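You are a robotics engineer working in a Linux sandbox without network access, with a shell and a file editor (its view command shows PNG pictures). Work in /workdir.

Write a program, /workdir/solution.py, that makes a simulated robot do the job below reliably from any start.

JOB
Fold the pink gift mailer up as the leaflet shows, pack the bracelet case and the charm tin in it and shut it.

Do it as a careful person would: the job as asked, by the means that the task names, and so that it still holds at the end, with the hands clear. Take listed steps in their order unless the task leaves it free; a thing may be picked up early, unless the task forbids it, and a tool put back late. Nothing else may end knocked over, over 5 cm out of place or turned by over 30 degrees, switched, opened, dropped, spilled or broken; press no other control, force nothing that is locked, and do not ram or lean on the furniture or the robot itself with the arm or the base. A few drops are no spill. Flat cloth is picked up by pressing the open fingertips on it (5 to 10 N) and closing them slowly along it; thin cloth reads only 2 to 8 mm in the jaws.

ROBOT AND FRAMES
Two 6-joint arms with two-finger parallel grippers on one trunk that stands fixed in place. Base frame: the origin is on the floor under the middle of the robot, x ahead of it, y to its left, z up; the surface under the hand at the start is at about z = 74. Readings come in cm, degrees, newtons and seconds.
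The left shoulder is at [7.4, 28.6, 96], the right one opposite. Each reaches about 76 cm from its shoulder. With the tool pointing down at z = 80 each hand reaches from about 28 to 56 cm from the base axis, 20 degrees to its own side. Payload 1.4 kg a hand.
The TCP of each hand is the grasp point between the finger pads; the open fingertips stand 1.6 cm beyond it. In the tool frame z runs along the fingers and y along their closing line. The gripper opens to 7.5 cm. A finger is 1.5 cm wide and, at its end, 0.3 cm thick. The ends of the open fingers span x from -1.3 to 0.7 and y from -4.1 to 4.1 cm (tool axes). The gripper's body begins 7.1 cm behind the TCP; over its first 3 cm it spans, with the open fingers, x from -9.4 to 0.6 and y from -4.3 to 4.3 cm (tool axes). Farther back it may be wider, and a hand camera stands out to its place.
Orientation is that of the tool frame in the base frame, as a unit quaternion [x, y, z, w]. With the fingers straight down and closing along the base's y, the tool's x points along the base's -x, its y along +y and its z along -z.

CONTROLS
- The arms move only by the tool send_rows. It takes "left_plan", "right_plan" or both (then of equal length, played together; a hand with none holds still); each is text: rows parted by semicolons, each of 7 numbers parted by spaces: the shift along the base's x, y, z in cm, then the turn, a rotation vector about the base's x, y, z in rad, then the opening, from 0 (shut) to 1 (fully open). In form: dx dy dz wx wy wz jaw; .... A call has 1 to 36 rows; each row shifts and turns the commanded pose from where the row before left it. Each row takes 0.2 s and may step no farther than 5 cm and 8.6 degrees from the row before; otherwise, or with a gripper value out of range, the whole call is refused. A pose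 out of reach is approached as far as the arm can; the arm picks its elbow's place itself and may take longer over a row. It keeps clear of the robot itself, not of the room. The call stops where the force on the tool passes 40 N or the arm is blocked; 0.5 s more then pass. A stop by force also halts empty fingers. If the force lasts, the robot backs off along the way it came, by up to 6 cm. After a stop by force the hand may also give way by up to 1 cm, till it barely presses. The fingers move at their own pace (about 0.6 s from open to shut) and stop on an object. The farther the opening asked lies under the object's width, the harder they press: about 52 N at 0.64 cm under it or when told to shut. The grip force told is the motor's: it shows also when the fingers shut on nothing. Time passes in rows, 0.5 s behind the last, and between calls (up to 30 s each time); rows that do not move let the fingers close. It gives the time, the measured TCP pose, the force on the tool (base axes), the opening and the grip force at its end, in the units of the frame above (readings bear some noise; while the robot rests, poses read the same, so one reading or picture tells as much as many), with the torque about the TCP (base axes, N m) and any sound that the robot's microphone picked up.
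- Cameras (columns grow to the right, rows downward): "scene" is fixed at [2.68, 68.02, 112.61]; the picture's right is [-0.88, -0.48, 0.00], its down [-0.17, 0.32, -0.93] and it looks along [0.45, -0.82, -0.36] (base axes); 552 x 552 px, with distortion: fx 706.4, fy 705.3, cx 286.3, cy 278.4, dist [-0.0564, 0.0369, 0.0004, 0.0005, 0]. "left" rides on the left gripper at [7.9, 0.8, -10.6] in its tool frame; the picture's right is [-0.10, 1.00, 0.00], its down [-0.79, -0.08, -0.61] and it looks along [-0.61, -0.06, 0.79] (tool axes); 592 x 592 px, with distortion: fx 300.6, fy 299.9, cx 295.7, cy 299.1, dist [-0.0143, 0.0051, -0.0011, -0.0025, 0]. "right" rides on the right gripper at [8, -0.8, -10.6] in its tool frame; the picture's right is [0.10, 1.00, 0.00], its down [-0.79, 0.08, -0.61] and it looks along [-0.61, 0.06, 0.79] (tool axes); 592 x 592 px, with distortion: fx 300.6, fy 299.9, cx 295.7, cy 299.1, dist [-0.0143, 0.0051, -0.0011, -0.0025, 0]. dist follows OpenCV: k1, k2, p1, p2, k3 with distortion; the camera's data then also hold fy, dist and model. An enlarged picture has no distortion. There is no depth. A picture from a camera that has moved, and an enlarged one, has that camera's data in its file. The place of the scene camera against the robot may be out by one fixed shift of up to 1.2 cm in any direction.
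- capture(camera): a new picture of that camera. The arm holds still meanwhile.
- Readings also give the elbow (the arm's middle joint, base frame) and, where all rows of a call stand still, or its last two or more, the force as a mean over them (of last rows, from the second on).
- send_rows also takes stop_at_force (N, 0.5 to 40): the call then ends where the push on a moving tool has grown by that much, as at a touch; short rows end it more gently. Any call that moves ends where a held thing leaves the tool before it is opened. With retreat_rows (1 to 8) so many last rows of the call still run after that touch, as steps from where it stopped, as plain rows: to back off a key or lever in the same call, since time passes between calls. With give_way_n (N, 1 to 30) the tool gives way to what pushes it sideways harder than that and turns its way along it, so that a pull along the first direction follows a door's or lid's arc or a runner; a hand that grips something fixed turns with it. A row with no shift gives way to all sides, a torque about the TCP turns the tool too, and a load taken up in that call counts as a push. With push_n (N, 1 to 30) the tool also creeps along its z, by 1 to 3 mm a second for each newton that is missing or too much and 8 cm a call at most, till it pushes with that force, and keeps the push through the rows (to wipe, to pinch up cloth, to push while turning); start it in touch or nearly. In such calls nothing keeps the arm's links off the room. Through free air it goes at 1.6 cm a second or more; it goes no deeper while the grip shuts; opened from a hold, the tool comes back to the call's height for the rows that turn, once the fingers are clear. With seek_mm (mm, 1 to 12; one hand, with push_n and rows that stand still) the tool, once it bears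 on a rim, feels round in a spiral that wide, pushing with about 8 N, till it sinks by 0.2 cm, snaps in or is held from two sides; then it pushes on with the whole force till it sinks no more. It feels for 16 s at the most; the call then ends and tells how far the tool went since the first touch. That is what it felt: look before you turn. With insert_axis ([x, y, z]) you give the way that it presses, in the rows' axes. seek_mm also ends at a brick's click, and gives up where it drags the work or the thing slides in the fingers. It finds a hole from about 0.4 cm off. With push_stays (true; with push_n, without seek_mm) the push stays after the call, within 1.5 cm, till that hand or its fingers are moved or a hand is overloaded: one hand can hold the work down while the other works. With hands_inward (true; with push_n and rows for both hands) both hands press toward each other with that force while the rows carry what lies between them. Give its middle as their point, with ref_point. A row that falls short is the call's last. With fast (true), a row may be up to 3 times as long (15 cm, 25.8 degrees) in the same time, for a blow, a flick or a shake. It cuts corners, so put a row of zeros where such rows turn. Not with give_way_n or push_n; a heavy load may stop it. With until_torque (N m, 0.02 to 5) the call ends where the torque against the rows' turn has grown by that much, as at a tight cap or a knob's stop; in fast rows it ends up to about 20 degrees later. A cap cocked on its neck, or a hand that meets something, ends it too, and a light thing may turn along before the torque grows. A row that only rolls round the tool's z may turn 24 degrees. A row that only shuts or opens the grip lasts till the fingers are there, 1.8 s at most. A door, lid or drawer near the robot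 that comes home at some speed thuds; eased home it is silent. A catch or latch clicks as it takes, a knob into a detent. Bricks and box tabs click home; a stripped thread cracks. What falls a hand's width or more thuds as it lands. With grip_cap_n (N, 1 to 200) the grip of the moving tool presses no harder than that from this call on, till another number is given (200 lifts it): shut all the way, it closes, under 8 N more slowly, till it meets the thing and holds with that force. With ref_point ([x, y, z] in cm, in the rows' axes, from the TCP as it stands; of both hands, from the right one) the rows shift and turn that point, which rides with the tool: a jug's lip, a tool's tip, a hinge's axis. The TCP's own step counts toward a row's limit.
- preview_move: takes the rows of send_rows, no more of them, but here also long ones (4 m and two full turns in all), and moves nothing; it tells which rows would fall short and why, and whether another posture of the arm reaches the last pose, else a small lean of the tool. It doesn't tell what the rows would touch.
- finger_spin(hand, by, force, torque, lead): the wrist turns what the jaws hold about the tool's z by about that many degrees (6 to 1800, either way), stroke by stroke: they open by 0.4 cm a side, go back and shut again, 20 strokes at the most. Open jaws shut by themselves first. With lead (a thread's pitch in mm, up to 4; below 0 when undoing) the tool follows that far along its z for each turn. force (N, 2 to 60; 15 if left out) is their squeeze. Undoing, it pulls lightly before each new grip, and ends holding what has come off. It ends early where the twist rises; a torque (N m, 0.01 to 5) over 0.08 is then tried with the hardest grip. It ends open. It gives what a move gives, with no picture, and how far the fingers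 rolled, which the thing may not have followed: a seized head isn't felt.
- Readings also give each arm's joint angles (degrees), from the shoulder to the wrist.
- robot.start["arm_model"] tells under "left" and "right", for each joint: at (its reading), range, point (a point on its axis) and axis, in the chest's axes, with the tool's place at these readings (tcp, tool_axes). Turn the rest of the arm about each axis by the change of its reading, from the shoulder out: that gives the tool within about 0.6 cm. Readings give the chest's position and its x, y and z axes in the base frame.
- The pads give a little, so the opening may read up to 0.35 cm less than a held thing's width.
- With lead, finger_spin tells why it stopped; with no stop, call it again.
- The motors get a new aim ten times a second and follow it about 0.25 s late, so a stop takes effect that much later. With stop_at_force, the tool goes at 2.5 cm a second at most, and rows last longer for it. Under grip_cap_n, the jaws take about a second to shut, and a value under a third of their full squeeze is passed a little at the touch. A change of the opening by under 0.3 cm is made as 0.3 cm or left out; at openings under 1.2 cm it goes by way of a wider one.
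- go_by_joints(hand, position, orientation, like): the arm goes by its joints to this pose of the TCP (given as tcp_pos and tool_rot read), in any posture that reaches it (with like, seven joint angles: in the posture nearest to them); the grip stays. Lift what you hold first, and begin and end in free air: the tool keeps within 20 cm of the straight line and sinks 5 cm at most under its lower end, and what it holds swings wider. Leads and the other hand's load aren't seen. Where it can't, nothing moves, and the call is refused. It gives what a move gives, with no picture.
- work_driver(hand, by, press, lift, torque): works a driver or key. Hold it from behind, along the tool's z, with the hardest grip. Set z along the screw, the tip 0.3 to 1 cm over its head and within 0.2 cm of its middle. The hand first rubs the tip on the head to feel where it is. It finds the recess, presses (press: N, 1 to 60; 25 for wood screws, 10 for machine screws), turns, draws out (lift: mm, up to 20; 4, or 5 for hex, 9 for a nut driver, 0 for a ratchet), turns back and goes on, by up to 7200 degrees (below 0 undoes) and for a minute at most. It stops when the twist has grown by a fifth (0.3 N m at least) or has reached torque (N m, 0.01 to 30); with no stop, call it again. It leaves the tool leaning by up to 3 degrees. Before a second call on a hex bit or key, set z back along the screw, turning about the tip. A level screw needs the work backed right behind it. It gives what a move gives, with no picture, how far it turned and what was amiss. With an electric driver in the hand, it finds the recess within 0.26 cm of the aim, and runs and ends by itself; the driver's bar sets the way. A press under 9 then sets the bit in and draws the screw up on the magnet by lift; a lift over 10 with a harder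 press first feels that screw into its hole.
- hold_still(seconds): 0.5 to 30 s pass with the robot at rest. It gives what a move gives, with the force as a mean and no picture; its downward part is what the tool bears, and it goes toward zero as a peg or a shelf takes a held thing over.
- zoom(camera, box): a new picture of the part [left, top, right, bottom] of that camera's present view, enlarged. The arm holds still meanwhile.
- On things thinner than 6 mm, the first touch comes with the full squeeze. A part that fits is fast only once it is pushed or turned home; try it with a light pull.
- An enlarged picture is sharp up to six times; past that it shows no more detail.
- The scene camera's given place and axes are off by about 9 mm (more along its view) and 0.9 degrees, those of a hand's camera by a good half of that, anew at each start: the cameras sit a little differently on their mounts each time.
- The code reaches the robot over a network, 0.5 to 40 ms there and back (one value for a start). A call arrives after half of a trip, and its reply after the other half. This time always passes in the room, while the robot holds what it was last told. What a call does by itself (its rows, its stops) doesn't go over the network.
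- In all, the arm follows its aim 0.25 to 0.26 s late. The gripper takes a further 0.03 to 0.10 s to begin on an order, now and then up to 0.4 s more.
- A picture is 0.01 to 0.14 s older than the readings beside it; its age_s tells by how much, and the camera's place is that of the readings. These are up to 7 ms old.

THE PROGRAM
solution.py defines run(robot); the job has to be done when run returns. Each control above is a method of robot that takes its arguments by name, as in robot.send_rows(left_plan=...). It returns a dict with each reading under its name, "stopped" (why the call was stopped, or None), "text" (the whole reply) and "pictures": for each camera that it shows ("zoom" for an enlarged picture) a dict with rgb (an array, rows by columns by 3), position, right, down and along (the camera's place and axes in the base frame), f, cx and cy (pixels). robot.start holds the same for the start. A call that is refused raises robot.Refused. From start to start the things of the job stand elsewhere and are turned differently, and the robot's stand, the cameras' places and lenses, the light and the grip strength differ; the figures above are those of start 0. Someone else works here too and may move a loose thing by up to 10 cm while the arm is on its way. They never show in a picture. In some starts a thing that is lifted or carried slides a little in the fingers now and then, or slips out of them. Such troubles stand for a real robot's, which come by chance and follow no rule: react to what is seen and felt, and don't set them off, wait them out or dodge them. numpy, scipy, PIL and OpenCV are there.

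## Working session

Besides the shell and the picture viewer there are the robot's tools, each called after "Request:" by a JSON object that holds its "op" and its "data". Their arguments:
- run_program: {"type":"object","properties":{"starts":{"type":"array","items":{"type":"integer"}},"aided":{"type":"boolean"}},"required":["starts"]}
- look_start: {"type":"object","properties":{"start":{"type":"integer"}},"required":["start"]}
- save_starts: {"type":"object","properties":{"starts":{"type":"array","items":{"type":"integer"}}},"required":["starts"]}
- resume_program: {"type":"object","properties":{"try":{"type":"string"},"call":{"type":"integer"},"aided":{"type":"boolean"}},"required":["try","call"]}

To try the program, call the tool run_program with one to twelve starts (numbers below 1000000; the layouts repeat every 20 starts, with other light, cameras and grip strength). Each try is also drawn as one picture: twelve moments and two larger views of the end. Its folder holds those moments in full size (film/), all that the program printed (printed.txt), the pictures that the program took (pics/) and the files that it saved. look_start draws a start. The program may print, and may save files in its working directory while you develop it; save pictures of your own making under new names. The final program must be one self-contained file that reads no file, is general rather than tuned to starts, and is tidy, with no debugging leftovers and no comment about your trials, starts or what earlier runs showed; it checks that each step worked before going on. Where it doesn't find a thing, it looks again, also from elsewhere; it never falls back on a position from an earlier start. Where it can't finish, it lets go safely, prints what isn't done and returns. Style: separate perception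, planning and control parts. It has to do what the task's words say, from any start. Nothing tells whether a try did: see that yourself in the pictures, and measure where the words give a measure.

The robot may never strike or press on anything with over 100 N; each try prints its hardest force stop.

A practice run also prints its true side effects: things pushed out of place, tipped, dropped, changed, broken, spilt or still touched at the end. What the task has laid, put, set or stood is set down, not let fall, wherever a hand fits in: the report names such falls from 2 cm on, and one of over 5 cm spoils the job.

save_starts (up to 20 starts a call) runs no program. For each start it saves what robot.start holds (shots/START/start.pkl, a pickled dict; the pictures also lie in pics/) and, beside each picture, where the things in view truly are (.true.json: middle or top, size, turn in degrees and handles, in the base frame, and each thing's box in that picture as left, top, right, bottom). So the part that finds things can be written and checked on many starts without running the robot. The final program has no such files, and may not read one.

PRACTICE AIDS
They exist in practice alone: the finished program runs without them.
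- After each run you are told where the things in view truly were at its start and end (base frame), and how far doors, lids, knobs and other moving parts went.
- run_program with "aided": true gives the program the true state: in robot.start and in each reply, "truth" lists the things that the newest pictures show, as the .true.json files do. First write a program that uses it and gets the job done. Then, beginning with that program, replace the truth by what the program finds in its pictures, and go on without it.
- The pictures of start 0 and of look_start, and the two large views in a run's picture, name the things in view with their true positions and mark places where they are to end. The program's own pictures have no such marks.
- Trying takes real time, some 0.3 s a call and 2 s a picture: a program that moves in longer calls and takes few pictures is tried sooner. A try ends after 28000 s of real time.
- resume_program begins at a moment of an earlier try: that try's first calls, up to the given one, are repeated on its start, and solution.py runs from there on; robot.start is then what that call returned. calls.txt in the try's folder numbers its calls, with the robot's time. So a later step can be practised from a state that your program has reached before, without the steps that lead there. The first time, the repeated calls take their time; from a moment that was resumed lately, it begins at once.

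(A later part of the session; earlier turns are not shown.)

```bash
cd /workdir; sed -n 280,335p src/c_perception.py; cat src/d_control.py
```

```text
    def find_edge(self, views, shown):
        """The farthest long straight line between the robot and the blank's middle."""
        lines, count = 0, np.sum(shown, 0) * (np.abs(self.y) < 44)
        for (picture, camera), clear in zip(views, shown):
            colours = np.log(picture.top_view(camera, picture.rgb, self.grid) + 20)
            step = np.linalg.norm(np.roll(colours, 1, 0) - np.roll(colours, -2, 0), axis=2)
            lines = lines + np.minimum(step, 0.4) * clear * (count > 0) / np.maximum(count, 1)
        rows, columns = np.arange(len(self.x))[:, None], np.arange(len(self.y))
        strength = np.zeros(len(self.x))
        for slope in np.arange(-0.15, 0.151, 0.005):
            along = np.clip(rows + np.round(slope * self.y / self.CELL).astype(int), 0, len(self.x) - 1)
            strength = np.maximum(strength, np.sqrt(lines[along, columns]).sum(1) / np.maximum((count[along, columns] > 0).sum(1), 150))
        strength[(self.x > self.middle - 8) | (self.x < 10)] = 0
        return self.x[strength > 0.85 * strength.max()].max()

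    def overlap(self, points, radii=0.0):
        """How far balls about some points reach into the room that a stand may take up, whichever way it faces."""
        x, y, z = (points - TABLE * EZ).T[..., None]
        ahead = self.stands[::4] + np.interp(z, *self.STAND_SLANT) - x
        over, aside = z - self.STAND_HEIGHT, np.maximum(np.abs(y - self.y[::4]) - 2 * self.CELL, 0)
        outside = np.sqrt(np.maximum(ahead, 0) ** 2 + np.maximum(over, 0) ** 2 + aside ** 2)
        return (radii - np.where(outside > 0, outside, np.maximum(ahead, over)).min(1)).max()


class Thing:
    """A flat thing to be packed, and the hand that takes it."""

    def __init__(self, name, hand, outline, height):
        self.name, self.hand, self.outline, self.height = name, hand, np.array(outline), height
        self.radius, self.width = np.linalg.norm(self.outline, axis=1).max(), np.ptp(self.outline[:, 1])

    def corners(self, place, yaw):
        return self.outline @ turn(EZ, yaw)[:2, :2].T + place

    def find(self, picture, camera):
        """The best sighting in a picture: how well it fits (0 to 1), its place and its yaw."""
        near = [found for found in self.sightings(picture, camera) if np.linalg.norm(found[1]) < 90]
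        return max(near, key=lambda found: found[0], default=(0.0, None, 0.0))


def clusters(mask, gap, least):
    """The pixels of a mask, in groups that lie more than a gap apart."""
    labels = cv2.connectedComponents(cv2.dilate(mask.astype(np.uint8), np.ones((gap, gap))))[1][mask]
    pixels = np.argwhere(mask)[:, ::-1]
    return [pixels[labels == label] for label in np.flatnonzero(np.bincount(labels) >= least)]


class Case(Thing):
    """A dark red box that is known by the line of gold writing on its lid."""

    WRITING = 5.7
    RIM = np.array([(x, s * 2.7, 0, 0, s, 0) for x in np.arange(-3.5, 3.6, 0.5) for s in (1, -1)]
                   + [(s * 4.2, y, 0, s, 0, 0) for y in np.arange(-2, 2.1, 0.5) for s in (1, -1)])

    def sightings(self, picture, camera):

# =============================================================================
# Control
# =============================================================================

JAW = 7.5
UNREACHED = 20.0
SERVO_GIVE = 1 / vec(5.2, 5.2, 5.2, 0.35, 0.35, 0.35)    # degrees per N m


class Station:
    """A place on a hand's way: the true pose, the opening, and the force exerted at the tool point ref."""

    def __init__(self, pose, jaw=None, push=(0, 0, 0), ref=TIP):
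        self.pose, self.jaw, self.push, self.ref = pose, jaw, np.asarray(push, float), np.asarray(ref, float)

    @property
    def point(self):
        return carry(self.pose, self.ref)

    def shifted(self, shift):
        return Station(frame(None, shift) @ self.pose, self.jaw, self.push, self.ref)

    def toward(self, other, share):
        rotation = turn(np.degrees(turn_vector(other.pose[:3, :3] @ self.pose[:3, :3].T)), share) @ self.pose[:3, :3]
        ref = (1 - share) * self.ref + share * other.ref
        point = (1 - share) * self.point + share * other.point
        return Station(frame(rotation, point - rotation @ ref), (1 - share) * self.jaw + share * other.jaw,
                       (1 - share) * self.push + share * other.push, ref)


class Control:
    """Moves the hands to true poses, by way of the estimate of the arms' errors."""

    def __init__(self, robot):
        self.robot = robot
        self.reading = robot.start
        chest = np.array(robot.start["chest position"], float)
        self.arms = {h: Arm(robot.start["arm_model"][h], chest) for h in HANDS}
        self.estimate = Estimate(self.arms)
        self.sent, self.aimed, self.station = {}, {}, {}
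        self.clicked = False
        self.overloads = 0
        self.adrift = set()
        self.room = None
        for hand in HANDS:
            self.rebase(hand, min(JAW, round(self.opening(hand), 1)))

    # ---- readings

    def read_pose(self, hand):
        return frame(Rotation.from_quat(self.reading[hand + "_tool_rot"]).as_matrix(),
                     self.reading[hand + "_tcp_pos"])

    def joints(self, hand):
        return np.array(self.reading[hand + "_joint angles"], float)[JOINTS]

    def opening(self, hand):
        return self.reading[hand + "_grip_width"]

    def force(self, hand):
        return np.array(self.reading.get(hand + "_mean force", self.reading[hand + "_force"]), float)

    def pose(self, hand):
        """Where the tool truly is."""
        return self.estimate.correction(hand, self.joints(hand)) @ self.read_pose(hand)

    def trail(self, hand):
        """How far the tool is from where it was last sent."""
        station = self.station[hand]
        return carry(self.pose(hand), station.ref) - station.point

    def listen(self):
        self.clicked |= bool(re.search(r"heard:.*click", self.reading["text"]))

    def picture(self, hand, box=None):
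        if box is None:
            data = self.robot.capture(camera=hand)["pictures"][hand]
        else:
            data = self.robot.zoom(camera=hand, box=list(box))["pictures"]["zoom"]
        return Picture(data, hand, self.joints(hand), self.read_pose(hand), self.opening(hand))

    # ---- from stations to rows

    def rebase(self, hand, jaw):
        """Takes the place where the hand stands as the place where it is told to be."""
        self.sent[hand], self.aimed[hand] = self.read_pose(hand), self.joints(hand)
        self.station[hand] = Station(self.pose(hand), jaw)
        self.adrift.add(hand)

    def anchor(self, hand):
        """In free air: tells the arm outright to be where it is, so that later rows start from a known pose."""
        pose, joints, reading = self.read_pose(hand), self.joints(hand), self.reading
        with suppress(self.robot.Refused):
            self.reading = self.robot.go_by_joints(hand=hand, position=reading[hand + "_tcp_pos"],
                                                   orientation=reading[hand + "_tool_rot"], like=reading[hand + "_joint angles"])
            self.listen()
            self.sent[hand], self.aimed[hand] = pose, joints
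            self.station[hand] = Station(self.pose(hand), self.station[hand].jaw)
            self.adrift.discard(hand)

    def joints_for(self, hand, station, seed):
        """The joint aims that bring the tool to a station with its force, and the miss."""
        arm = self.arms[hand]
        for _ in range(3):
            offsets, shoulder = self.estimate.arm_errors(hand, seed)
            goal = invert(shoulder) @ station.pose
            seed, before = arm.solve(goal, seed, offsets), seed
            if np.abs(seed - before).max() < 4:
                break
        pose, points, axes = arm.chain(seed + offsets)
        torque = np.cross(axes, carry(pose, station.ref) - points) @ station.push / 100
        give = torque * (SERVO_GIVE + self.estimate.sag(hand))
        joints = arm.allowed(seed + give)
        return joints, np.linalg.norm(pose_error(goal, arm.chain(joints - give + offsets)[0]))

    def lacks(self, hand, joints, jaw, margin=0.3):
        """How much room the hand and its wrist lack in a posture: from the trunk, and from the stands."""
        pose, arm, _ = self.arms[hand].chain(joints)
        half = (JAW if jaw is None else jaw) / 2 + 0.3
        gripper = carry(pose, np.vstack([GRIPPER, TIP + half * EY, TIP - half * EY]))
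        behind = np.r_[np.where(gripper[:, 2] < 91, 18.8, 15.5) - gripper[:, 0], 17 - arm[3:, 0], 0].max()
        if self.room is None:
            return behind, 0
        balls = carry(self.estimate.correction(hand, joints), np.vstack([gripper, 0.3 * arm[2] + 0.7 * arm[3], arm[3:5]]))
        return behind, max(self.room.overlap(balls, GIRTHS) + margin, 0)

    def crowding(self, hand, station):
        """How much room a hand lacks at a station; a great deal where it cannot get at all."""
        joints, miss = self.joints_for(hand, station, self.arms[hand].rest)
        behind, ahead = self.lacks(hand, joints, station.jaw)
        return UNREACHED + miss + behind if miss > 0.1 or behind > 0 else ahead

    def rows(self, hand, stations, step, exact=True):
        """Stations and joint aims, row by row, along straight lines."""
        out, last, joints = [], self.station[hand], self.aimed[hand]
        for station in stations:
            station = Station(station.pose, last.jaw if station.jaw is None else station.jaw, station.push, station.ref)
            way = np.linalg.norm(carry(last.pose, station.ref) - station.point)
            angle = np.degrees(np.linalg.norm(turn_vector(station.pose[:3, :3] @ last.pose[:3, :3].T)))
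            push = np.linalg.norm(station.push - last.push)
            count = int(np.ceil(max(way / step, angle / min(7.0, 2 + 3 * step), push / 8, 1e-6)))
            for k in range(1, count + 1):
                between = last.toward(station, k / count)
                joints, miss = self.joints_for(hand, between, joints)
                if exact and miss > (0.4 if k == count else 1.2):
                    raise Trouble(f"the {hand} hand cannot reach along its path")
                out.append((between, joints))
            last = station
        return out

    def send(self, rows, **options):
        """Sends rows, each a station and joint aims for one or both hands; returns why they were cut short."""
        plans = {hand: [] for hand in rows[0]}
        for row in rows:
            for hand, (station, joints) in row.items():
                pose, last = self.arms[hand].chain(joints)[0], self.sent[hand]
                numbers = [*(pose[:3, 3] - last[:3, 3]), *turn_vector(pose[:3, :3] @ last[:3, :3].T),
                           np.clip(station.jaw / JAW, 0, 1)]
                plans[hand].append(" ".join(f"{v:.5f}" for v in numbers))
                self.station[hand], self.aimed[hand], self.sent[hand] = station, joints, pose
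        try:
            self.reading = self.robot.send_rows(**{hand + "_plan": "; ".join(plan) for hand, plan in plans.items()}, **options)
        except self.robot.Refused as refusal:
            return f"refused ({refusal})"
        self.listen()
        for hand in plans:
            if any(key.startswith(f"{hand} hand out of reach") for key in self.reading):
                if np.linalg.norm((self.read_pose(hand) - self.sent[hand])[:3, 3]) > 2.5:
                    return f"the {hand} hand cannot follow"
                self.rebase(hand, self.station[hand].jaw)
        return self.reading["stopped"]

    def split(self, rows):
        """The same rows, with more put between those that lie too far apart."""
        out, last = [], dict(self.aimed)
        for row in rows:
            count = 1
            for hand, (_, joints) in row.items():
                step = invert(self.arms[hand].chain(last[hand])[0]) @ self.arms[hand].chain(joints)[0]
                count = max(count, np.linalg.norm(step[:3, 3]) / 4.4, np.degrees(np.linalg.norm(turn_vector(step[:3, :3]))) / 7.6)
            for share in np.linspace(0, 1, int(np.ceil(count)) + 1)[1:]:
                out.append({hand: (station, last[hand] + share * (joints - last[hand]))
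                            for hand, (station, joints) in row.items()})
            last.update({hand: joints for hand, (_, joints) in row.items()})
        return out

    def start_afresh(self, fault):
        """After a stop, the arms are told to be where they stand."""
        for hand in HANDS:
            self.rebase(hand, self.station[hand].jaw)
        self.overloads += "force" in fault

    def play(self, paths, **options):
        """Plays paths for one or both hands, and goes on where card only slipped from between the fingers."""
        length = max(len(path) for path in paths.values())
        rows = self.split([{hand: path[min(k, len(path) - 1)] for hand, path in paths.items()} for k in range(length)])
        slips = 0
        while rows:
            fault = self.send(rows[:36], **options)
            if not fault:
                rows = self.split(rows[36:])
                continue
            self.start_afresh(fault)
            slips += 1
            if "left the tool" not in fault or slips > 6:
                raise Trouble(f"a move was cut short: {fault}")
            stopped_in = re.search(r"row (\d+)", fault)
            done = min(int(stopped_in.group(1)) if stopped_in else 36, len(rows), 36) - 1
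            rows = self.split(rows[done:])

    def move(self, hand, *stations, step=3.0, rest=0, exact=True, **options):
        path = self.rows(hand, stations, step, exact)
        self.play({hand: path + path[-1:] * rest}, **options)

    def settle(self, hand, station, tries=3, within=0.15):
        """Shifts the aim till the tool has caught up with a station that it trails."""
        shift = np.zeros(3)
        for _ in range(tries):
            miss = station.point - carry(self.pose(hand), station.ref)
            if np.linalg.norm(miss) < within:
                break
            shift += np.clip(0.8 * miss, -1, 1)
            self.move(hand, station.shifted(shift), step=1.0)

    def move_both(self, step=3.0, **stations):
        """Moves both hands so that they pass their stations together."""
        for pair in zip(*stations.values()):
            self.play({hand: self.rows(hand, [station], step) for hand, station in zip(stations, pair)})

    def steered(self, hand, joints, most):
        """A posture, shifted by at most so far to where the hand has room."""
        arm, shift = self.arms[hand], 0.0
        pose = arm.chain(joints)[0]
        for _ in range(4):
            behind, ahead = self.lacks(hand, joints, None, margin=2.5)
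            if behind == ahead == 0:
                break
            shift = np.clip(shift + (behind or -ahead), -most, most)
            joints = arm.solve(frame(None, shift * EX) @ pose, joints)
        return joints

    def swing(self, **stations):
        """Takes hands through free air by their joints, steering clear of the trunk and the stands."""
        paths = {}
        for hand, station in stations.items():
            if hand in self.adrift or np.linalg.norm((self.read_pose(hand) - self.sent[hand])[:3, 3]) > 2.5:
                self.anchor(hand)
            start = self.aimed[hand]
            goal, miss = self.joints_for(hand, station, self.arms[hand].rest)
            if miss > 0.3:
                raise Trouble(f"the {hand} hand cannot reach its place")
            station = Station(station.pose, self.station[hand].jaw if station.jaw is None else station.jaw, ref=station.ref)
            count = int(np.ceil(max((np.abs(goal - start) / (3, 3, 4, 5, 5, 5)).max(), 1)))
            paths[hand] = [(station, self.steered(hand, start + (goal - start) * k / count, 1.5 * min(k, count - k)))
                           for k in range(1, count + 1)]
        self.play(paths)

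    def grip(self, hand, jaw, rows=5, **options):
        now = self.station[hand]
        self.play({hand: [(Station(now.pose, jaw, now.push, now.ref), self.aimed[hand])] * rows}, **options)

    def wait(self, seconds):
        self.reading = self.robot.hold_still(seconds=seconds)
        self.listen()
        if fault := self.reading["stopped"]:
            self.start_afresh(fault)
            raise Trouble(f"a wait was cut short: {fault}")

    def feel_down(self, hand, station, start):
        """Lowers the tool, from so far over a station, till it touches; returns how far over it the tool then is."""
        for lift in np.arange(start, -2.0, -0.3):
            self.move(hand, station.shifted(lift * EZ), step=1.0)
            if self.force(hand)[2] > 9:
                return carry(self.pose(hand), station.ref)[2] - station.point[2]
        raise Trouble(f"the {hand} hand finds nothing to press on")

    def bear_down(self, hand, station, start=0.5):
        """Sets the tool down by feel and presses with a station's push; returns how far that lifts the aim."""
        lift = self.feel_down(hand, Station(station.pose, station.jaw, ref=station.ref), start) + 0.2
        for _ in range(6):
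            self.move(hand, station.shifted(lift * EZ), step=1.0, rest=1)
            excess = self.force(hand)[2] + station.push[2]
            if abs(excess) < 2.5:
                break
            lift += np.clip(0.035 * excess, -0.5, 0.5)
        return lift

    def press_along(self, hand, stations, lift, chunk=3, **options):
        """Follows stations that press down, keeping their push by feel; returns the last lift of the aim."""
        for first in range(0, len(stations), chunk):
            part = stations[first:first + chunk]
            self.move(hand, *[station.shifted(lift * EZ) for station in part], step=0.8, **options)
            lift += np.clip((self.force(hand)[2] + part[-1].push[2]) / 35, -0.3, 0.4)
        return lift
```

```bash
cd /workdir; cat src/f_packing.py
```

```text
CARRY_HEIGHT = 8.8
GENTLE_GRIP = 24        # newtons; the full squeeze would crush a thing


class Packer(Folder):
    """Sliding things and the mailer about on the table, and packing."""

    def in_mailer(self, points, mailer=None):
        """Places on the table in the mailer's axes."""
        x, y, yaw = self.pose if mailer is None else mailer
        return (np.asarray(points) - (x, y)) @ turn(EZ, yaw)[:2, :2]

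    def shoulder_bearing(self, hand, place):
        dx, dy = self.control.arms[hand].points[0][:2] - place
        return np.degrees(np.arctan2(dy, dx))

    def obstacles(self, besides=None):
        """Points on all that a hand has to keep clear of while it handles one thing."""
        card = surface_points(self.estimate.frames(), 0.5)
        others = [np.c_[thing.corners(*seen), np.full(len(thing.outline), TABLE + thing.height)]
                  for thing, seen in self.sightings.items() if thing is not besides]
        return np.vstack([card[card[:, 2] > TABLE + 0.8], *others])

    def first_possible(self, hand, choices, obstacles, least=0.0):
        """The first of (choice, stations) whose stations are all within reach and clear, else the one that lacks least."""
        best = None
        for choice, stations in choices:
            if not any(touches(station, obstacles) for station in stations):
                lack = max(self.control.crowding(hand, station) for station in stations)
                if lack == 0:
                    return choice
                if lack < least:
                    best, least = choice, lack
        return best

    def base_height(self, place):
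        """The height of what a thing lies on."""
        card = surface_points(self.estimate.frames(), 0.5)
        return CARD * (np.linalg.norm(card - (*place, TABLE), axis=1).min() < 1.0)

    def find_thing(self, thing):
        """Looks at a thing from close by; where it has gone, looks about for it."""
        hand = thing.hand
        self.park(OTHER[hand])
        self.rise(hand)
        for _ in range(3):
            if thing in self.sightings:
                place = self.sightings[thing][0]
                bearing = self.shoulder_bearing(hand, place)
                for swerve in (0, -OWN[hand] * 50):
                    views = [on_table((*place, 1), bearing + 180 + swerve, lean, bearing, JAW, ref=SIGHT) for lean in range(0, 60, 8)]
                    view = self.first_possible(hand, [(view, [view]) for view in views], self.obstacles(thing))
                    pictures = [self.picture_from(hand, view)] if view else []
                    self.room.see_table(self.estimate.views(pictures))
                    if view and self.note_things(pictures, [thing]):
                        if np.linalg.norm(self.sightings[thing][0] - place) < 4:
                            return self.sightings[thing]
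                        break
                else:
                    del self.sightings[thing]
            else:
                self.note_things(self.pictures_of_table(), [thing])
        raise Trouble(f"the {thing.name} is not to be seen")

    def slide_thing(self, thing, goal):
        """Draws a thing over the table with a fingertip on its top."""
        hand, (place, _) = thing.hand, self.sightings[thing]
        bearing, top = self.shoulder_bearing(hand, place), thing.height + self.base_height(place)
        ahead = 0.3 * thing.width / 2 * unit(goal - place)

        def press(spot, height, grip, push=(0, 0, 0)):
            return on_table((*spot + ahead, top + height), *grip, 0, push)

        grips = [(bearing + 180, lean, bearing) for lean in (0, 10, 20, 30)]
        grips += [(bearing + OWN[hand] * 90, lean, bearing) for lean in (0, 20, 38, 46, 54)]
        grips += [(-OWN[hand] * heading, lean, 0) for lean in (0, 12, 24, 36) for heading in (90, 45)]
        grip = self.first_possible(hand, [(grip, [press(spot, height, grip) for spot in (place, goal) for height in (-1, 5)])
                                          for grip in grips], self.obstacles(thing), 2.0)
        if grip is None:
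            raise Trouble(f"the {thing.name} is out of reach")
        self.come_over(hand, press(place, 5, grip), max(self.travel_height(), TABLE + 7))
        self.control.move(hand, press(place, 1.5, grip), grip_cap_n=200)
        self.control.settle(hand, press(place, 1.5, grip), tries=1, within=0.4)
        lift = self.control.bear_down(hand, press(place, 0, grip, (0, 0, -12)), 0.9)
        shares = np.linspace(0, 1, 2 + int(np.linalg.norm(goal - place) / 2))[1:]
        drag = (*4 * unit(goal - place), -12)
        self.control.press_along(hand, [press(place + share * (goal - place), 0, grip, drag) for share in shares], lift, chunk=2)
        self.control.move(hand, press(goal, 0.8, grip), press(goal, 5, grip), step=1)
        self.sightings[thing] = (goal, self.sightings[thing][1])

    def in_the_way(self, thing, place, goal):
        """Whether a thing would meet the mailer on its way to a pose, or the hands that work at its ends there."""
        card = surface_points(panel_frames(np.eye(4), self.estimate.angles), 1.0)[:, :2]
        swept = min(np.linalg.norm(card - self.in_mailer(place, self.pose + share * (goal - self.pose)), axis=1).min()
                    - (2.5 if share > 0.5 else 5 * share) for share in np.linspace(0.1, 1, 10))
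        u, v = self.in_mailer(place, goal)
        return swept < thing.radius or (abs(u) < 5 + thing.radius and -37 - thing.radius < v < 24 + thing.radius)

    def clear_way(self, goal):
        for thing in THINGS:
            for _ in range(3):
                if thing not in self.sightings or self.packed(thing) or not self.in_the_way(thing, self.sightings[thing][0], goal):
                    break
                place = spot = self.find_thing(thing)[0]
                outward = vec(0, np.sign(place[1] - goal[1] + 6))
                while self.in_the_way(thing, spot, goal):
                    spot = spot + outward
                if spot is not place:
                    self.slide_thing(thing, spot + 2 * outward)
                    self.find_thing(thing)

    def slide_mailer(self, goal):
        """Draws the mailer over the table with a fingertip near a corner of its floor and one near a corner of its lid."""
        start, control, force = self.pose, self.control, 12
        corners = {"left": ((6.8, 5.8), (-6.8, 5.8), (5, 3.5), (-5, 3.5), (4, 1), (-4, 1), (0, 0)),
                   "right": ((-6.5, -25.8), (6.5, -25.8), (-4, -24), (4, -24), (0, -19))}

        def press(hand, share, height, grip, push=0):
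            (spot, heading, lean), s = grip, OWN[hand]
            point, here, there = (self.at((*spot, 0), 0, mailer=start + part * (goal - start)).point[:2] for part in (share, 0, 1))
            way = unit(there - here) * min(4 * share, np.linalg.norm(there - here), 1)
            creep = 0.12 * (point - here) + 0.5 * way
            return on_table((*point + creep, CARD + height), -s * heading, lean, s * (180 - heading), 0, push * vec(*0.45 * way, -1))

        grips, lifts, walls = {}, {}, self.obstacles()
        slip = min(1.5 / (np.linalg.norm(goal[:2] - start[:2]) + 0.1), 0.5)
        for hand in HANDS:
            choices = [(spot, heading, lean) for spot in corners[hand] for lean in (16, 8, 24) for heading in (70, 90, 50, 110)]
            grips[hand] = self.first_possible(hand, (
                (grip, [press(hand, share, height, grip, push) for share in (0, 1) for height, push in ((0, force), (7, 0))])
                for grip in choices if not any(touches(press(hand, share, 0, grip), walls, margin=1.0) for share in (0, slip))),
                walls[:0], 1.5)
            if grips[hand] is None:
                raise Trouble("the mailer is out of reach")
        self.park("right")
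        for hand, grip in grips.items():
            self.come_over(hand, press(hand, 0, 4, grip), max(self.travel_height(), TABLE + 5))
            control.move(hand, press(hand, 0, 1.6, grip))
            control.settle(hand, press(hand, 0, 1.6, grip), tries=1)
            lifts[hand] = control.bear_down(hand, press(hand, 0, 0, grip, force), 1.0)
        count = 3 + int(max(np.abs(goal - start) / (2, 2, 5)))
        for share in np.linspace(0, 1, count)[1:]:
            control.move_both(step=0.6, **{hand: [press(hand, share, lifts[hand], grip, force)] for hand, grip in grips.items()})
            for hand in HANDS:
                lifts[hand] += np.clip((control.force(hand)[2] - force) / 35, -0.3, 0.4)
        control.move_both(step=1, **{hand: [press(hand, 1, height, grip) for height in (1, 4)] for hand, grip in grips.items()})
        self.estimate.place(goal, 1.5, 5)

    def holds(self, thing):
        return abs(self.control.opening(thing.hand) - thing.width + 0.15) < 0.6

    def packed(self, thing):
        """Whether a thing lies within the tray, clear of where the wings and the flap go."""
        if thing not in self.sightings:
            return False
        u, v = self.in_mailer(thing.corners(*self.sightings[thing])).T
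        return np.abs(u).max() < 7.3 and np.abs(v + 0.2).max() < 5.8

    def room_for(self, thing):
        """The best place for a thing in the tray (mailer axes)."""
        if thing is CASE or not self.packed(CASE):
            return vec(2.8, -0.2) if thing is CASE else vec(-3.7, -0.2)
        case = self.in_mailer(CASE.corners(*self.sightings[CASE])).astype(np.float32)
        spots = [(u, v) for u in np.arange(-4.2, 4.3, 0.6) for v in np.arange(-2.6, 2.3, 0.6)]
        return vec(*max(spots, key=lambda s: min(-cv2.pointPolygonTest(case, s, True), 3.8) - 0.05 * np.hypot(*s)))

    def plan_carry(self, thing):
        """Heading of the pick, lean, and heading of the put; None if the thing cannot be taken where it lies."""
        hand, (place, yaw), spot = thing.hand, self.sightings[thing], self.room_for(thing)
        facing = self.shoulder_bearing(hand, place) + 180
        if thing is CASE:
            picks, puts, leans = (facing + wrap(yaw - facing, 180), facing + wrap(yaw - facing, 180) + 180), (90,), (22, 28, 14, 5)
        else:
            picks, puts, leans = facing + vec(0, -30, 30, -60, 60, -90), (0, -90, -45, 45), (12, 22, 0)
        low = 0.6 + self.base_height(place)
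        return self.first_possible(hand, (
            ((pick, lean, put), [on_table((*place, z), pick, lean, pick + 180, JAW) for z in (low, 3.5, 6.5, 9)]
             + [self.at((*spot, z), put, lean, put + 180, thing.width + 0.8) for z in (0.9, 9)])
            for lean in leans for pick in picks for put in puts), self.obstacles(thing))

    def take(self, thing, heading, lean):
        """Grips a thing low by its sides; says whether that worked."""
        hand, control, (place, yaw) = thing.hand, self.control, self.sightings[thing]
        self.come_over(hand, on_table((*place, 9), heading, lean, heading + 180, JAW), max(self.travel_height(), TABLE + 9))
        control.move(hand, on_table((*place, 5.5), heading, lean, heading + 180, JAW), grip_cap_n=200)
        if self.note_things([control.picture(hand)], [thing]):
            if np.linalg.norm(self.sightings[thing][0] - place) > 1.5:
                return False
            heading += wrap(self.sightings[thing][1] - yaw, 180) * (thing is CASE)
            place = self.sightings[thing][0]
        low = on_table((*place, 0.4 + 0.01 * lean + self.base_height(place)), heading, lean, heading + 180, JAW)
        control.move(hand, low.shifted(2.5 * EZ))
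        control.settle(hand, low.shifted(2.5 * EZ), tries=1, within=0.3)
        control.move(hand, control.station[hand].shifted(-2.5 * EZ), step=1)
        if carry(control.pose(hand), TIP)[2] < low.point[2] + 0.9:
            control.settle(hand, low)
            control.grip(hand, 0, rows=7, grip_cap_n=GENTLE_GRIP)
        if not self.holds(thing):
            self.let_go(hand, JAW)
        return self.holds(thing)

    def carry_in(self, thing, heading, lean):
        """Sets the thing in the hand down in the tray; goes no farther with it once it has slipped out."""
        hand, control, spot = thing.hand, self.control, self.room_for(thing)

        def over(z):
            return self.at((*spot, z), heading, lean, heading + 180, 0)

        control.move(hand, control.station[hand].shifted((TABLE + CARRY_HEIGHT - control.station[hand].point[2]) * EZ), step=2)
        if self.holds(thing):
            control.swing(**{hand: over(CARRY_HEIGHT)})
        if self.holds(thing):
            control.settle(hand, over(CARRY_HEIGHT))
            control.move(hand, control.station[hand].shifted((2.5 - CARRY_HEIGHT) * EZ), step=2)
        if self.holds(thing):
            control.move(hand, over(0.75 + 0.01 * lean), step=0.6)
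            control.settle(hand, over(0.75 + 0.01 * lean))
            self.sightings[thing] = (over(0).point[:2], self.pose[2] + heading)
        control.grip(hand, thing.width + 0.8, rows=4)
        self.rise(hand)

    def pack(self, thing):
        """Carries a thing into the tray, or first draws it to where it can be taken."""
        hand, control = thing.hand, self.control
        place, _ = self.find_thing(thing)
        if self.packed(thing):
            return
        plan = self.plan_carry(thing)
        if plan is None:
            handy = vec(max(36, self.room.edge + 8), OWN[hand] * np.clip(abs(place[1]), 38, 44))
            self.slide_thing(thing, place + np.clip(handy - place, -16, 16))
            return
        pick, lean, put = plan
        if not self.take(thing, pick, lean):
            return
        taken_at = control.station[hand]
        with self.checked(hand, 0):
            try:
                self.carry_in(thing, put, lean)
            except Trouble:
                if self.holds(thing):
                    self.come_over(hand, taken_at, TABLE + CARRY_HEIGHT)
                    control.move(hand, taken_at, step=1.5)
                raise
        self.find_thing(thing)
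```

```bash
cd /workdir; cat src/g_job.py; cat dev/thingbench.py
```

```text
MOST_TRIES = 10
LOCK = "roll the front wall and lock its tabs"
BENT_COVER = {"back": (46, 94), "lid": (36, 94), "flap": (50, 100), "far wing": (76, 100), "near wing": (76, 100)}


class Job(Packer):
    """The order of the work: each step is chosen by what the last look showed."""

    def __init__(self, robot):
        super().__init__(robot)
        self.overbend = {}
        self.tries = Counter()
        self.passed = set()
        self.calibrated = self.seated = self.pressed = False

    def bring_mailer(self, left=(), right=()):
        """Slides the mailer square to the robot, to where each hand reaches some places and the stands leave room."""
        card = surface_points(panel_frames(frame(None, TABLE * EZ), self.estimate.angles), 1.0)

        def fault(pose, margin):
            x, y, yaw = pose
            lacks = [self.room.edge + 8.5 - x, self.room.overlap(carry(frame(turn(EZ, yaw), (x, y, 0)), card)) + 0.8]
            crowding = [self.control.crowding(hand, self.at(*place, mailer=pose + (shift, 0, 0)))
                        for hand, places in zip(HANDS, (left, right)) for place in places for shift in (-margin, margin)]
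            return max(0, max(lacks) + margin, *crowding) + (abs(yaw) > 4 or not 3.5 < y < 14)

        if fault(self.pose, 0.3) == 0:
            return
        goal = min((vec(x, y, 0) for x in np.arange(27, 44) for y in (6, 9, 12)),
                   key=lambda pose: 10 * fault(pose, 1.3) + abs(pose[0] - 38.5) + 0.5 * pose[1])
        for _ in range(3):
            if fault(self.pose, 0.3) <= fault(goal, 0.9) or (np.abs(self.pose - goal) < (0.6, 1.5, 2)).all():
                break
            self.clear_way(goal)
            with self.checked("left", -3, self.standing(*EARS)):
                self.slide_mailer(goal)

    def bring_side(self, side):
        self.bring_mailer(left=[((side * 11.5, 4, 0.5), -90, 4.5, 90 - side * 90, JAW, (0, 0, -28)),
                                ((side * 15.9, 5.5, 0.6), -90, 22, 90 + 5 * side, 0)],
                          right=[((0, -6, 0), 70, 25, -100, 0)])

    def bring_wing(self, side):
        self.bring_mailer(left=[((0, -17, 0), -90, 38, 90, 0)],
                          right=[((side * 10.3, -22, 0.5), 90, 4.5, 90 - side * 90, JAW, (0, 0, -28)),
                                 ((side * 14.6, -23.5, 0.6), 90, 36, -90, 0)])

    def bring_ear(self, side, end, start):
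        sweeper, holder = HANDS[::end]
        point, *bearing = self.at_ear(side, end, start, 0, EAR_BERTH)
        self.bring_mailer(**{sweeper: [(point + lift * EZ, *bearing) for lift in (0, 6.5)],
                             holder: [((side * 9.2 * (not self.locked), -end * 4.4, 4.0), end * 90, 35, -end * 90, 4)]})

    def bring_front(self):
        self.bring_mailer(left=[((0, 21.5, z), 0, 48, 90, 0) for z in (0.5, 9)] + [((0, 7.3, 1.6), 0)],
                          right=[((-9.3, -1.8, 1.3), 90, 30, -90, 4), ((-4.4, 7, 6.3), -25, 66, -105, 0, (0, -3, -29), FLANK)])

    def bring_lid(self):
        self.bring_mailer(left=[((0, 7.3, 3.8), 0)],
                          right=[((0, -29, 2.3), 0, 90 - self.angle("flap"), -90, 3), ((0, -21, 16.5), 0, -16, -90, 3)])

    def bend_for(self, hinge, rest, most):
        """How far to bend a crease for it to rest at an angle; farther each time it has come back short."""
        if hinge in self.overbend:
            self.overbend[hinge] += np.clip((rest - self.angle(hinge)) / 0.657, 3, 8) * (self.angle(hinge) > rest - 20)
        return int(min(self.overbend.setdefault(hinge, 10 + rest / 0.657), most))

    def push_for(self, hinge):
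        """How hard to bear on a panel's edge; harder each time it has slipped away."""
        return min(6 + 1.5 * self.tries[f"fold the {hinge}"], 12)

    def set_out(self):
        self.calibrate()
        self.bring_side(1)
        self.calibrate()
        self.calibrated = True

    def lift_inner(self):
        with self.checked("left", 6, {"inner": (0, 24)}):
            self.park("right")
            self.lift_edge("left", Crease(0, INNER_Y, 90, 5.47), 0)

    def fold_side(self, side):
        hinge = SIDES[side] + " side"
        self.bring_side(side)
        if self.angle(hinge) < 5:
            with self.checked("left", 0, {hinge: (0, 24)}, side):
                self.park("right")
                self.lift_edge("left", Crease(side * SIDE_X, 4, 90 - side * 90, 5.73), -90)
        if self.angle(hinge) >= 5:
            with self.checked("left", 0, {hinge: (0, 100)}, side):
                self.come_over("left", self.at((side * 15, 6, 3), -90, 22, 90, 0))
                self.hold_down("right", 0, -6, 70, 25, -100)
                self.fold_over("left", Crease(side * SIDE_X, 5.5, 90 - side * 90, 5.73), -90, 22, 90 + 5 * side,
                               min(self.angle(hinge), 55), self.bend_for(hinge, 83, 150), self.push_for(hinge))

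    def fold_ear(self, side, end):
        hinge = f"{SIDES[side]} {'front' if end > 0 else 'back'} ear"
        sweeper, holder = HANDS[::end]
        start = (self.angle(hinge) - 12) * (abs(self.angle(hinge)) > 12)
        stop = self.bend_for(hinge, 91 if end > 0 else 96, 162)
        self.bring_ear(side, end, start)
        brushed = self.standing(*[name for name in HINGES if SIDES[side] + " side" in hinge_chain(name)])
        with self.checked(sweeper, end * 4, brushed | {hinge: (-100, 104)}, side):
            self.come_over(sweeper, self.at((side * 11, end * 13, 9), -end * 90, 35, end * 90, 0))
            if self.locked:
                self.pinch_front()
            else:
                self.grip_side(holder, side, -end * 4.4)
            self.sweep_ear(sweeper, side, end, start, stop)
            self.rise(sweeper)
            self.let_go(holder)

    def fold_front(self):
        self.bring_front()
        if any(self.short_of(name + " front ear", 81) for name in SIDES.values()):
            return
        with self.guarded():
            if not self.locked:
                self.roll_front()
                self.work_wall_down()
            if self.locked or self.control.clicked:
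                self.park("right")
                self.press_front(7.6, 8.1, 7.2)
                self.seated = self.control.clicked or self.tries[LOCK] > 3
        if self.control.clicked or self.seated:
            self.fix(TRAY)
        else:
            self.fixed, self.hoped = set(), TRAY
            self.estimate.expect("front", 52, 4)
            self.look("left", 6, self.standing(*EARS) | {"front": (0, 70), "roll": (0, 60), "inner": (6, 90)})
        self.look("right", -3, {name + " back ear": (50, 110) for name in SIDES.values()})

    def fold_wing(self, side):
        hinge = SIDES[side] + " wing"
        self.bring_wing(side)
        if self.angle(hinge) < 5:
            with self.checked("right", -18, {hinge: (0, 24)}, side):
                self.park("left")
                self.lift_edge("right", Crease(side * WING_X, -22, 90 - side * 90, 4.9), 90)
        if self.angle(hinge) >= 5:
            with self.checked("right", -18, {hinge: (0, 102)}, side):
                self.come_over("right", self.at((side * 14, -23.5, 3), 90, 36, -90, 0))
                self.hold_down("left", 0, -17, -90, 38, 90)
                self.fold_over("right", Crease(side * WING_X, -23.5, 90 - side * 90, 4.9), 90, 36, -90,
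                               min(self.angle(hinge), 55), self.bend_for(hinge, 93, 165), self.push_for(hinge))

    def fold_flap(self):
        crease = Crease(0, FLAP_Y, -90, 4.78)
        if self.angle("flap") < 5:
            with self.checked("right", -24, {"flap": (0, 24)}):
                self.park("left")
                self.lift_edge("right", crease, 0)
        if self.angle("flap") >= 5:
            with self.checked("right", -24, {"flap": (0, 100)}):
                self.come_over("right", self.at((0, -33, 3), 0, 25, -90, 0))
                self.hold_down("left", 0, -17, -90, 38, 90)
                self.fold_over("right", crease, 0, 25, -90, min(self.angle("flap"), 55),
                               self.bend_for("flap", 65, 130), self.push_for("flap"))

    def fill(self, thing):
        if not any(self.packed(other) for other in THINGS):
            self.bring_lid()
        self.pack(thing)

    def shut(self):
        held = self.pose
        with self.checked("left", 0):
            self.park("right")
            self.pinch_front()
            if self.lid_lies():
                self.lift_lid()
                self.look("right", -17, {"back": (0, 28), "lid": (-4, 20), "flap": (40, 84)}, alone=False)
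            if self.lid_lies():
                raise Trouble("the lid did not stay up")
            if self.angle("lid") < 30:
                self.unsure.update(BENT_COVER | {"back": (10, 94), "lid": (0, 94)})
                self.raise_back()
                self.bend_lid(held)
            else:
                self.catch_lid(held)
            self.unsure.update(BENT_COVER)
            self.tuck_flap(held)
            for hinge, angle in COVER.items():
                self.estimate.expect(hinge, angle, 3)
            self.hoped = COVER

    def press_shut(self):
        """Presses on the lid's front end and the wall beside it, so that the lid lies flush with its flap and wings all in."""
        with self.checked("left", 0, BENT_COVER):
            self.fixed, self.hoped = self.fixed - set(COVER), COVER
            self.park("right")
            self.press_front(7.1, 7.5)
            self.pressed = True

    def short_of(self, hinge, angle):
        """Whether a crease needs more folding; a little less will do once it has passed, or been tried three times."""
        slack = max(4 * ((hinge, angle) in self.passed), 3 * (self.tries[f"fold the {hinge}"] - 2))
        if self.loose(hinge) and self.angle(hinge) < angle - slack:
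            return True
        self.passed.add((hinge, angle))
        return False

    def next_step(self):
        """The first step of the leaflet that is not done, as its name and how to do it; None at the end."""
        if self.room is None:
            return "find the blank", self.survey
        if self.lost:
            return "find the mailer again", self.find_mailer
        if not self.calibrated:
            return "lay out the blank", self.set_out
        if not self.locked and self.angle("inner") < 4:
            return "lift the inner wall", self.lift_inner
        for side, name in SIDES.items():
            if self.short_of(name + " side", 72):
                return f"fold the {name} side", lambda: self.fold_side(side)
        if self.angle("back") < 30:
            for side, name in reversed(SIDES.items()):
                for end, word, least in ((1, "front", 81), (-1, "back", 89 if self.seated else 70)):
                    if self.short_of(f"{name} {word} ear", least):
                        return f"fold the {name} {word} ear", lambda: self.fold_ear(side, end)
            if not self.seated:
                return LOCK, self.fold_front
            for side, name in SIDES.items():
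                if self.short_of(name + " wing", 88):
                    return f"fold the {name} wing", lambda: self.fold_wing(side)
            if self.short_of("flap", 54):
                return "fold the flap", self.fold_flap
            for thing in THINGS:
                if not self.packed(thing):
                    return f"pack the {thing.name}", lambda: self.fill(thing)
        if self.angle("back") + self.angle("lid") < 150:
            return "shut the lid", self.shut
        return None if self.closed and self.pressed else ("press the lid home", self.press_shut)

    def work(self):
        """Does step after step; returns the name of the one at which it had to give up, if any."""
        while step := self.next_step():
            name, do = step
            self.tries[name] += 1
            if self.tries[name] > MOST_TRIES:
                return name
            try:
                do()
            except Trouble as trouble:
                print(f"Could not {name}: {trouble}.")
                self.back_off()
                self.lost = True
        return None


def run(robot):
    job = Job(robot)
    undone = job.work()
    with suppress(Trouble):
        job.park(*HANDS)
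    print(f"Not done: {undone}, and the steps after it." if undone else "The mailer is folded, packed and shut.")
import sys; sys.path.insert(0,'/workdir/dev')
from harness import *
import json
def items(pats):
    for pat in pats:
      for f in sorted(glob.glob(pat)):
        d=pickle.load(open(f,'rb'))
        if 'survey' in f: yield f,[(p,p.pose) for p in d[1]],d[2]
        elif 'thing_' in f: yield f,d['views'],d['T']
        elif 'look_' in f:
            e=Estimate(d['arms']); e.mean=d['post']; yield f,e.views(d['pictures']),d['T']
        else:
            T={t['name']:t for g in glob.glob(os.path.dirname(f)+'/pics/*.true.json') for t in json.load(open(g))['things']}
            v=[]
            for h in HANDS:
                p=Picture(d['pictures'][h],h,None,frame(Rotation.from_quat(d[h+'_tool_rot']).as_matrix(),d[h+'_tcp_pos']),7.5); v.append((p,p.pose))
            yield f,v,T
th=TIN if '-t' in sys.argv else CASE; FP=[]
for f,views,T in items([a for a in sys.argv[1:] if a[0]!='-']):
    if th.name not in T: continue
    t=T[th.name]; s=''
    for p,cam in views:
        px=p.project(cam,vec(*t['centre'])); vis=p.inside(px,15) and not p.gripper_mask()[int(px[1]),int(px[0])]
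        S=[x for x in th.sightings(p,cam) if np.linalg.norm(x[1])<90]; ok=[x for x in S if np.linalg.norm(x[1]-t['centre'][:2])<5]; FP+=[(round(float(x[0]),2),f[5:]) for x in S if np.linalg.norm(x[1]-t['centre'][:2])>=5]
        if ok: x=max(ok,key=lambda x:x[0]); s+=' | d%.0f %.2f %s %.0f'%(np.linalg.norm(cam[:3,3]-t['centre']),x[0],(x[1]-t['centre'][:2]).round(1),wrap(x[2]-t['yaw'],180))+' '.join(' L%.1f'%v for v in x[3:])
        elif vis: s+=' | d%.0f MISS'%np.linalg.norm(cam[:3,3]-t['centre'])
    if s and '-q' not in sys.argv: print(f[5:],s)
print('false',sorted(set(FP))[::-1][:6])
```

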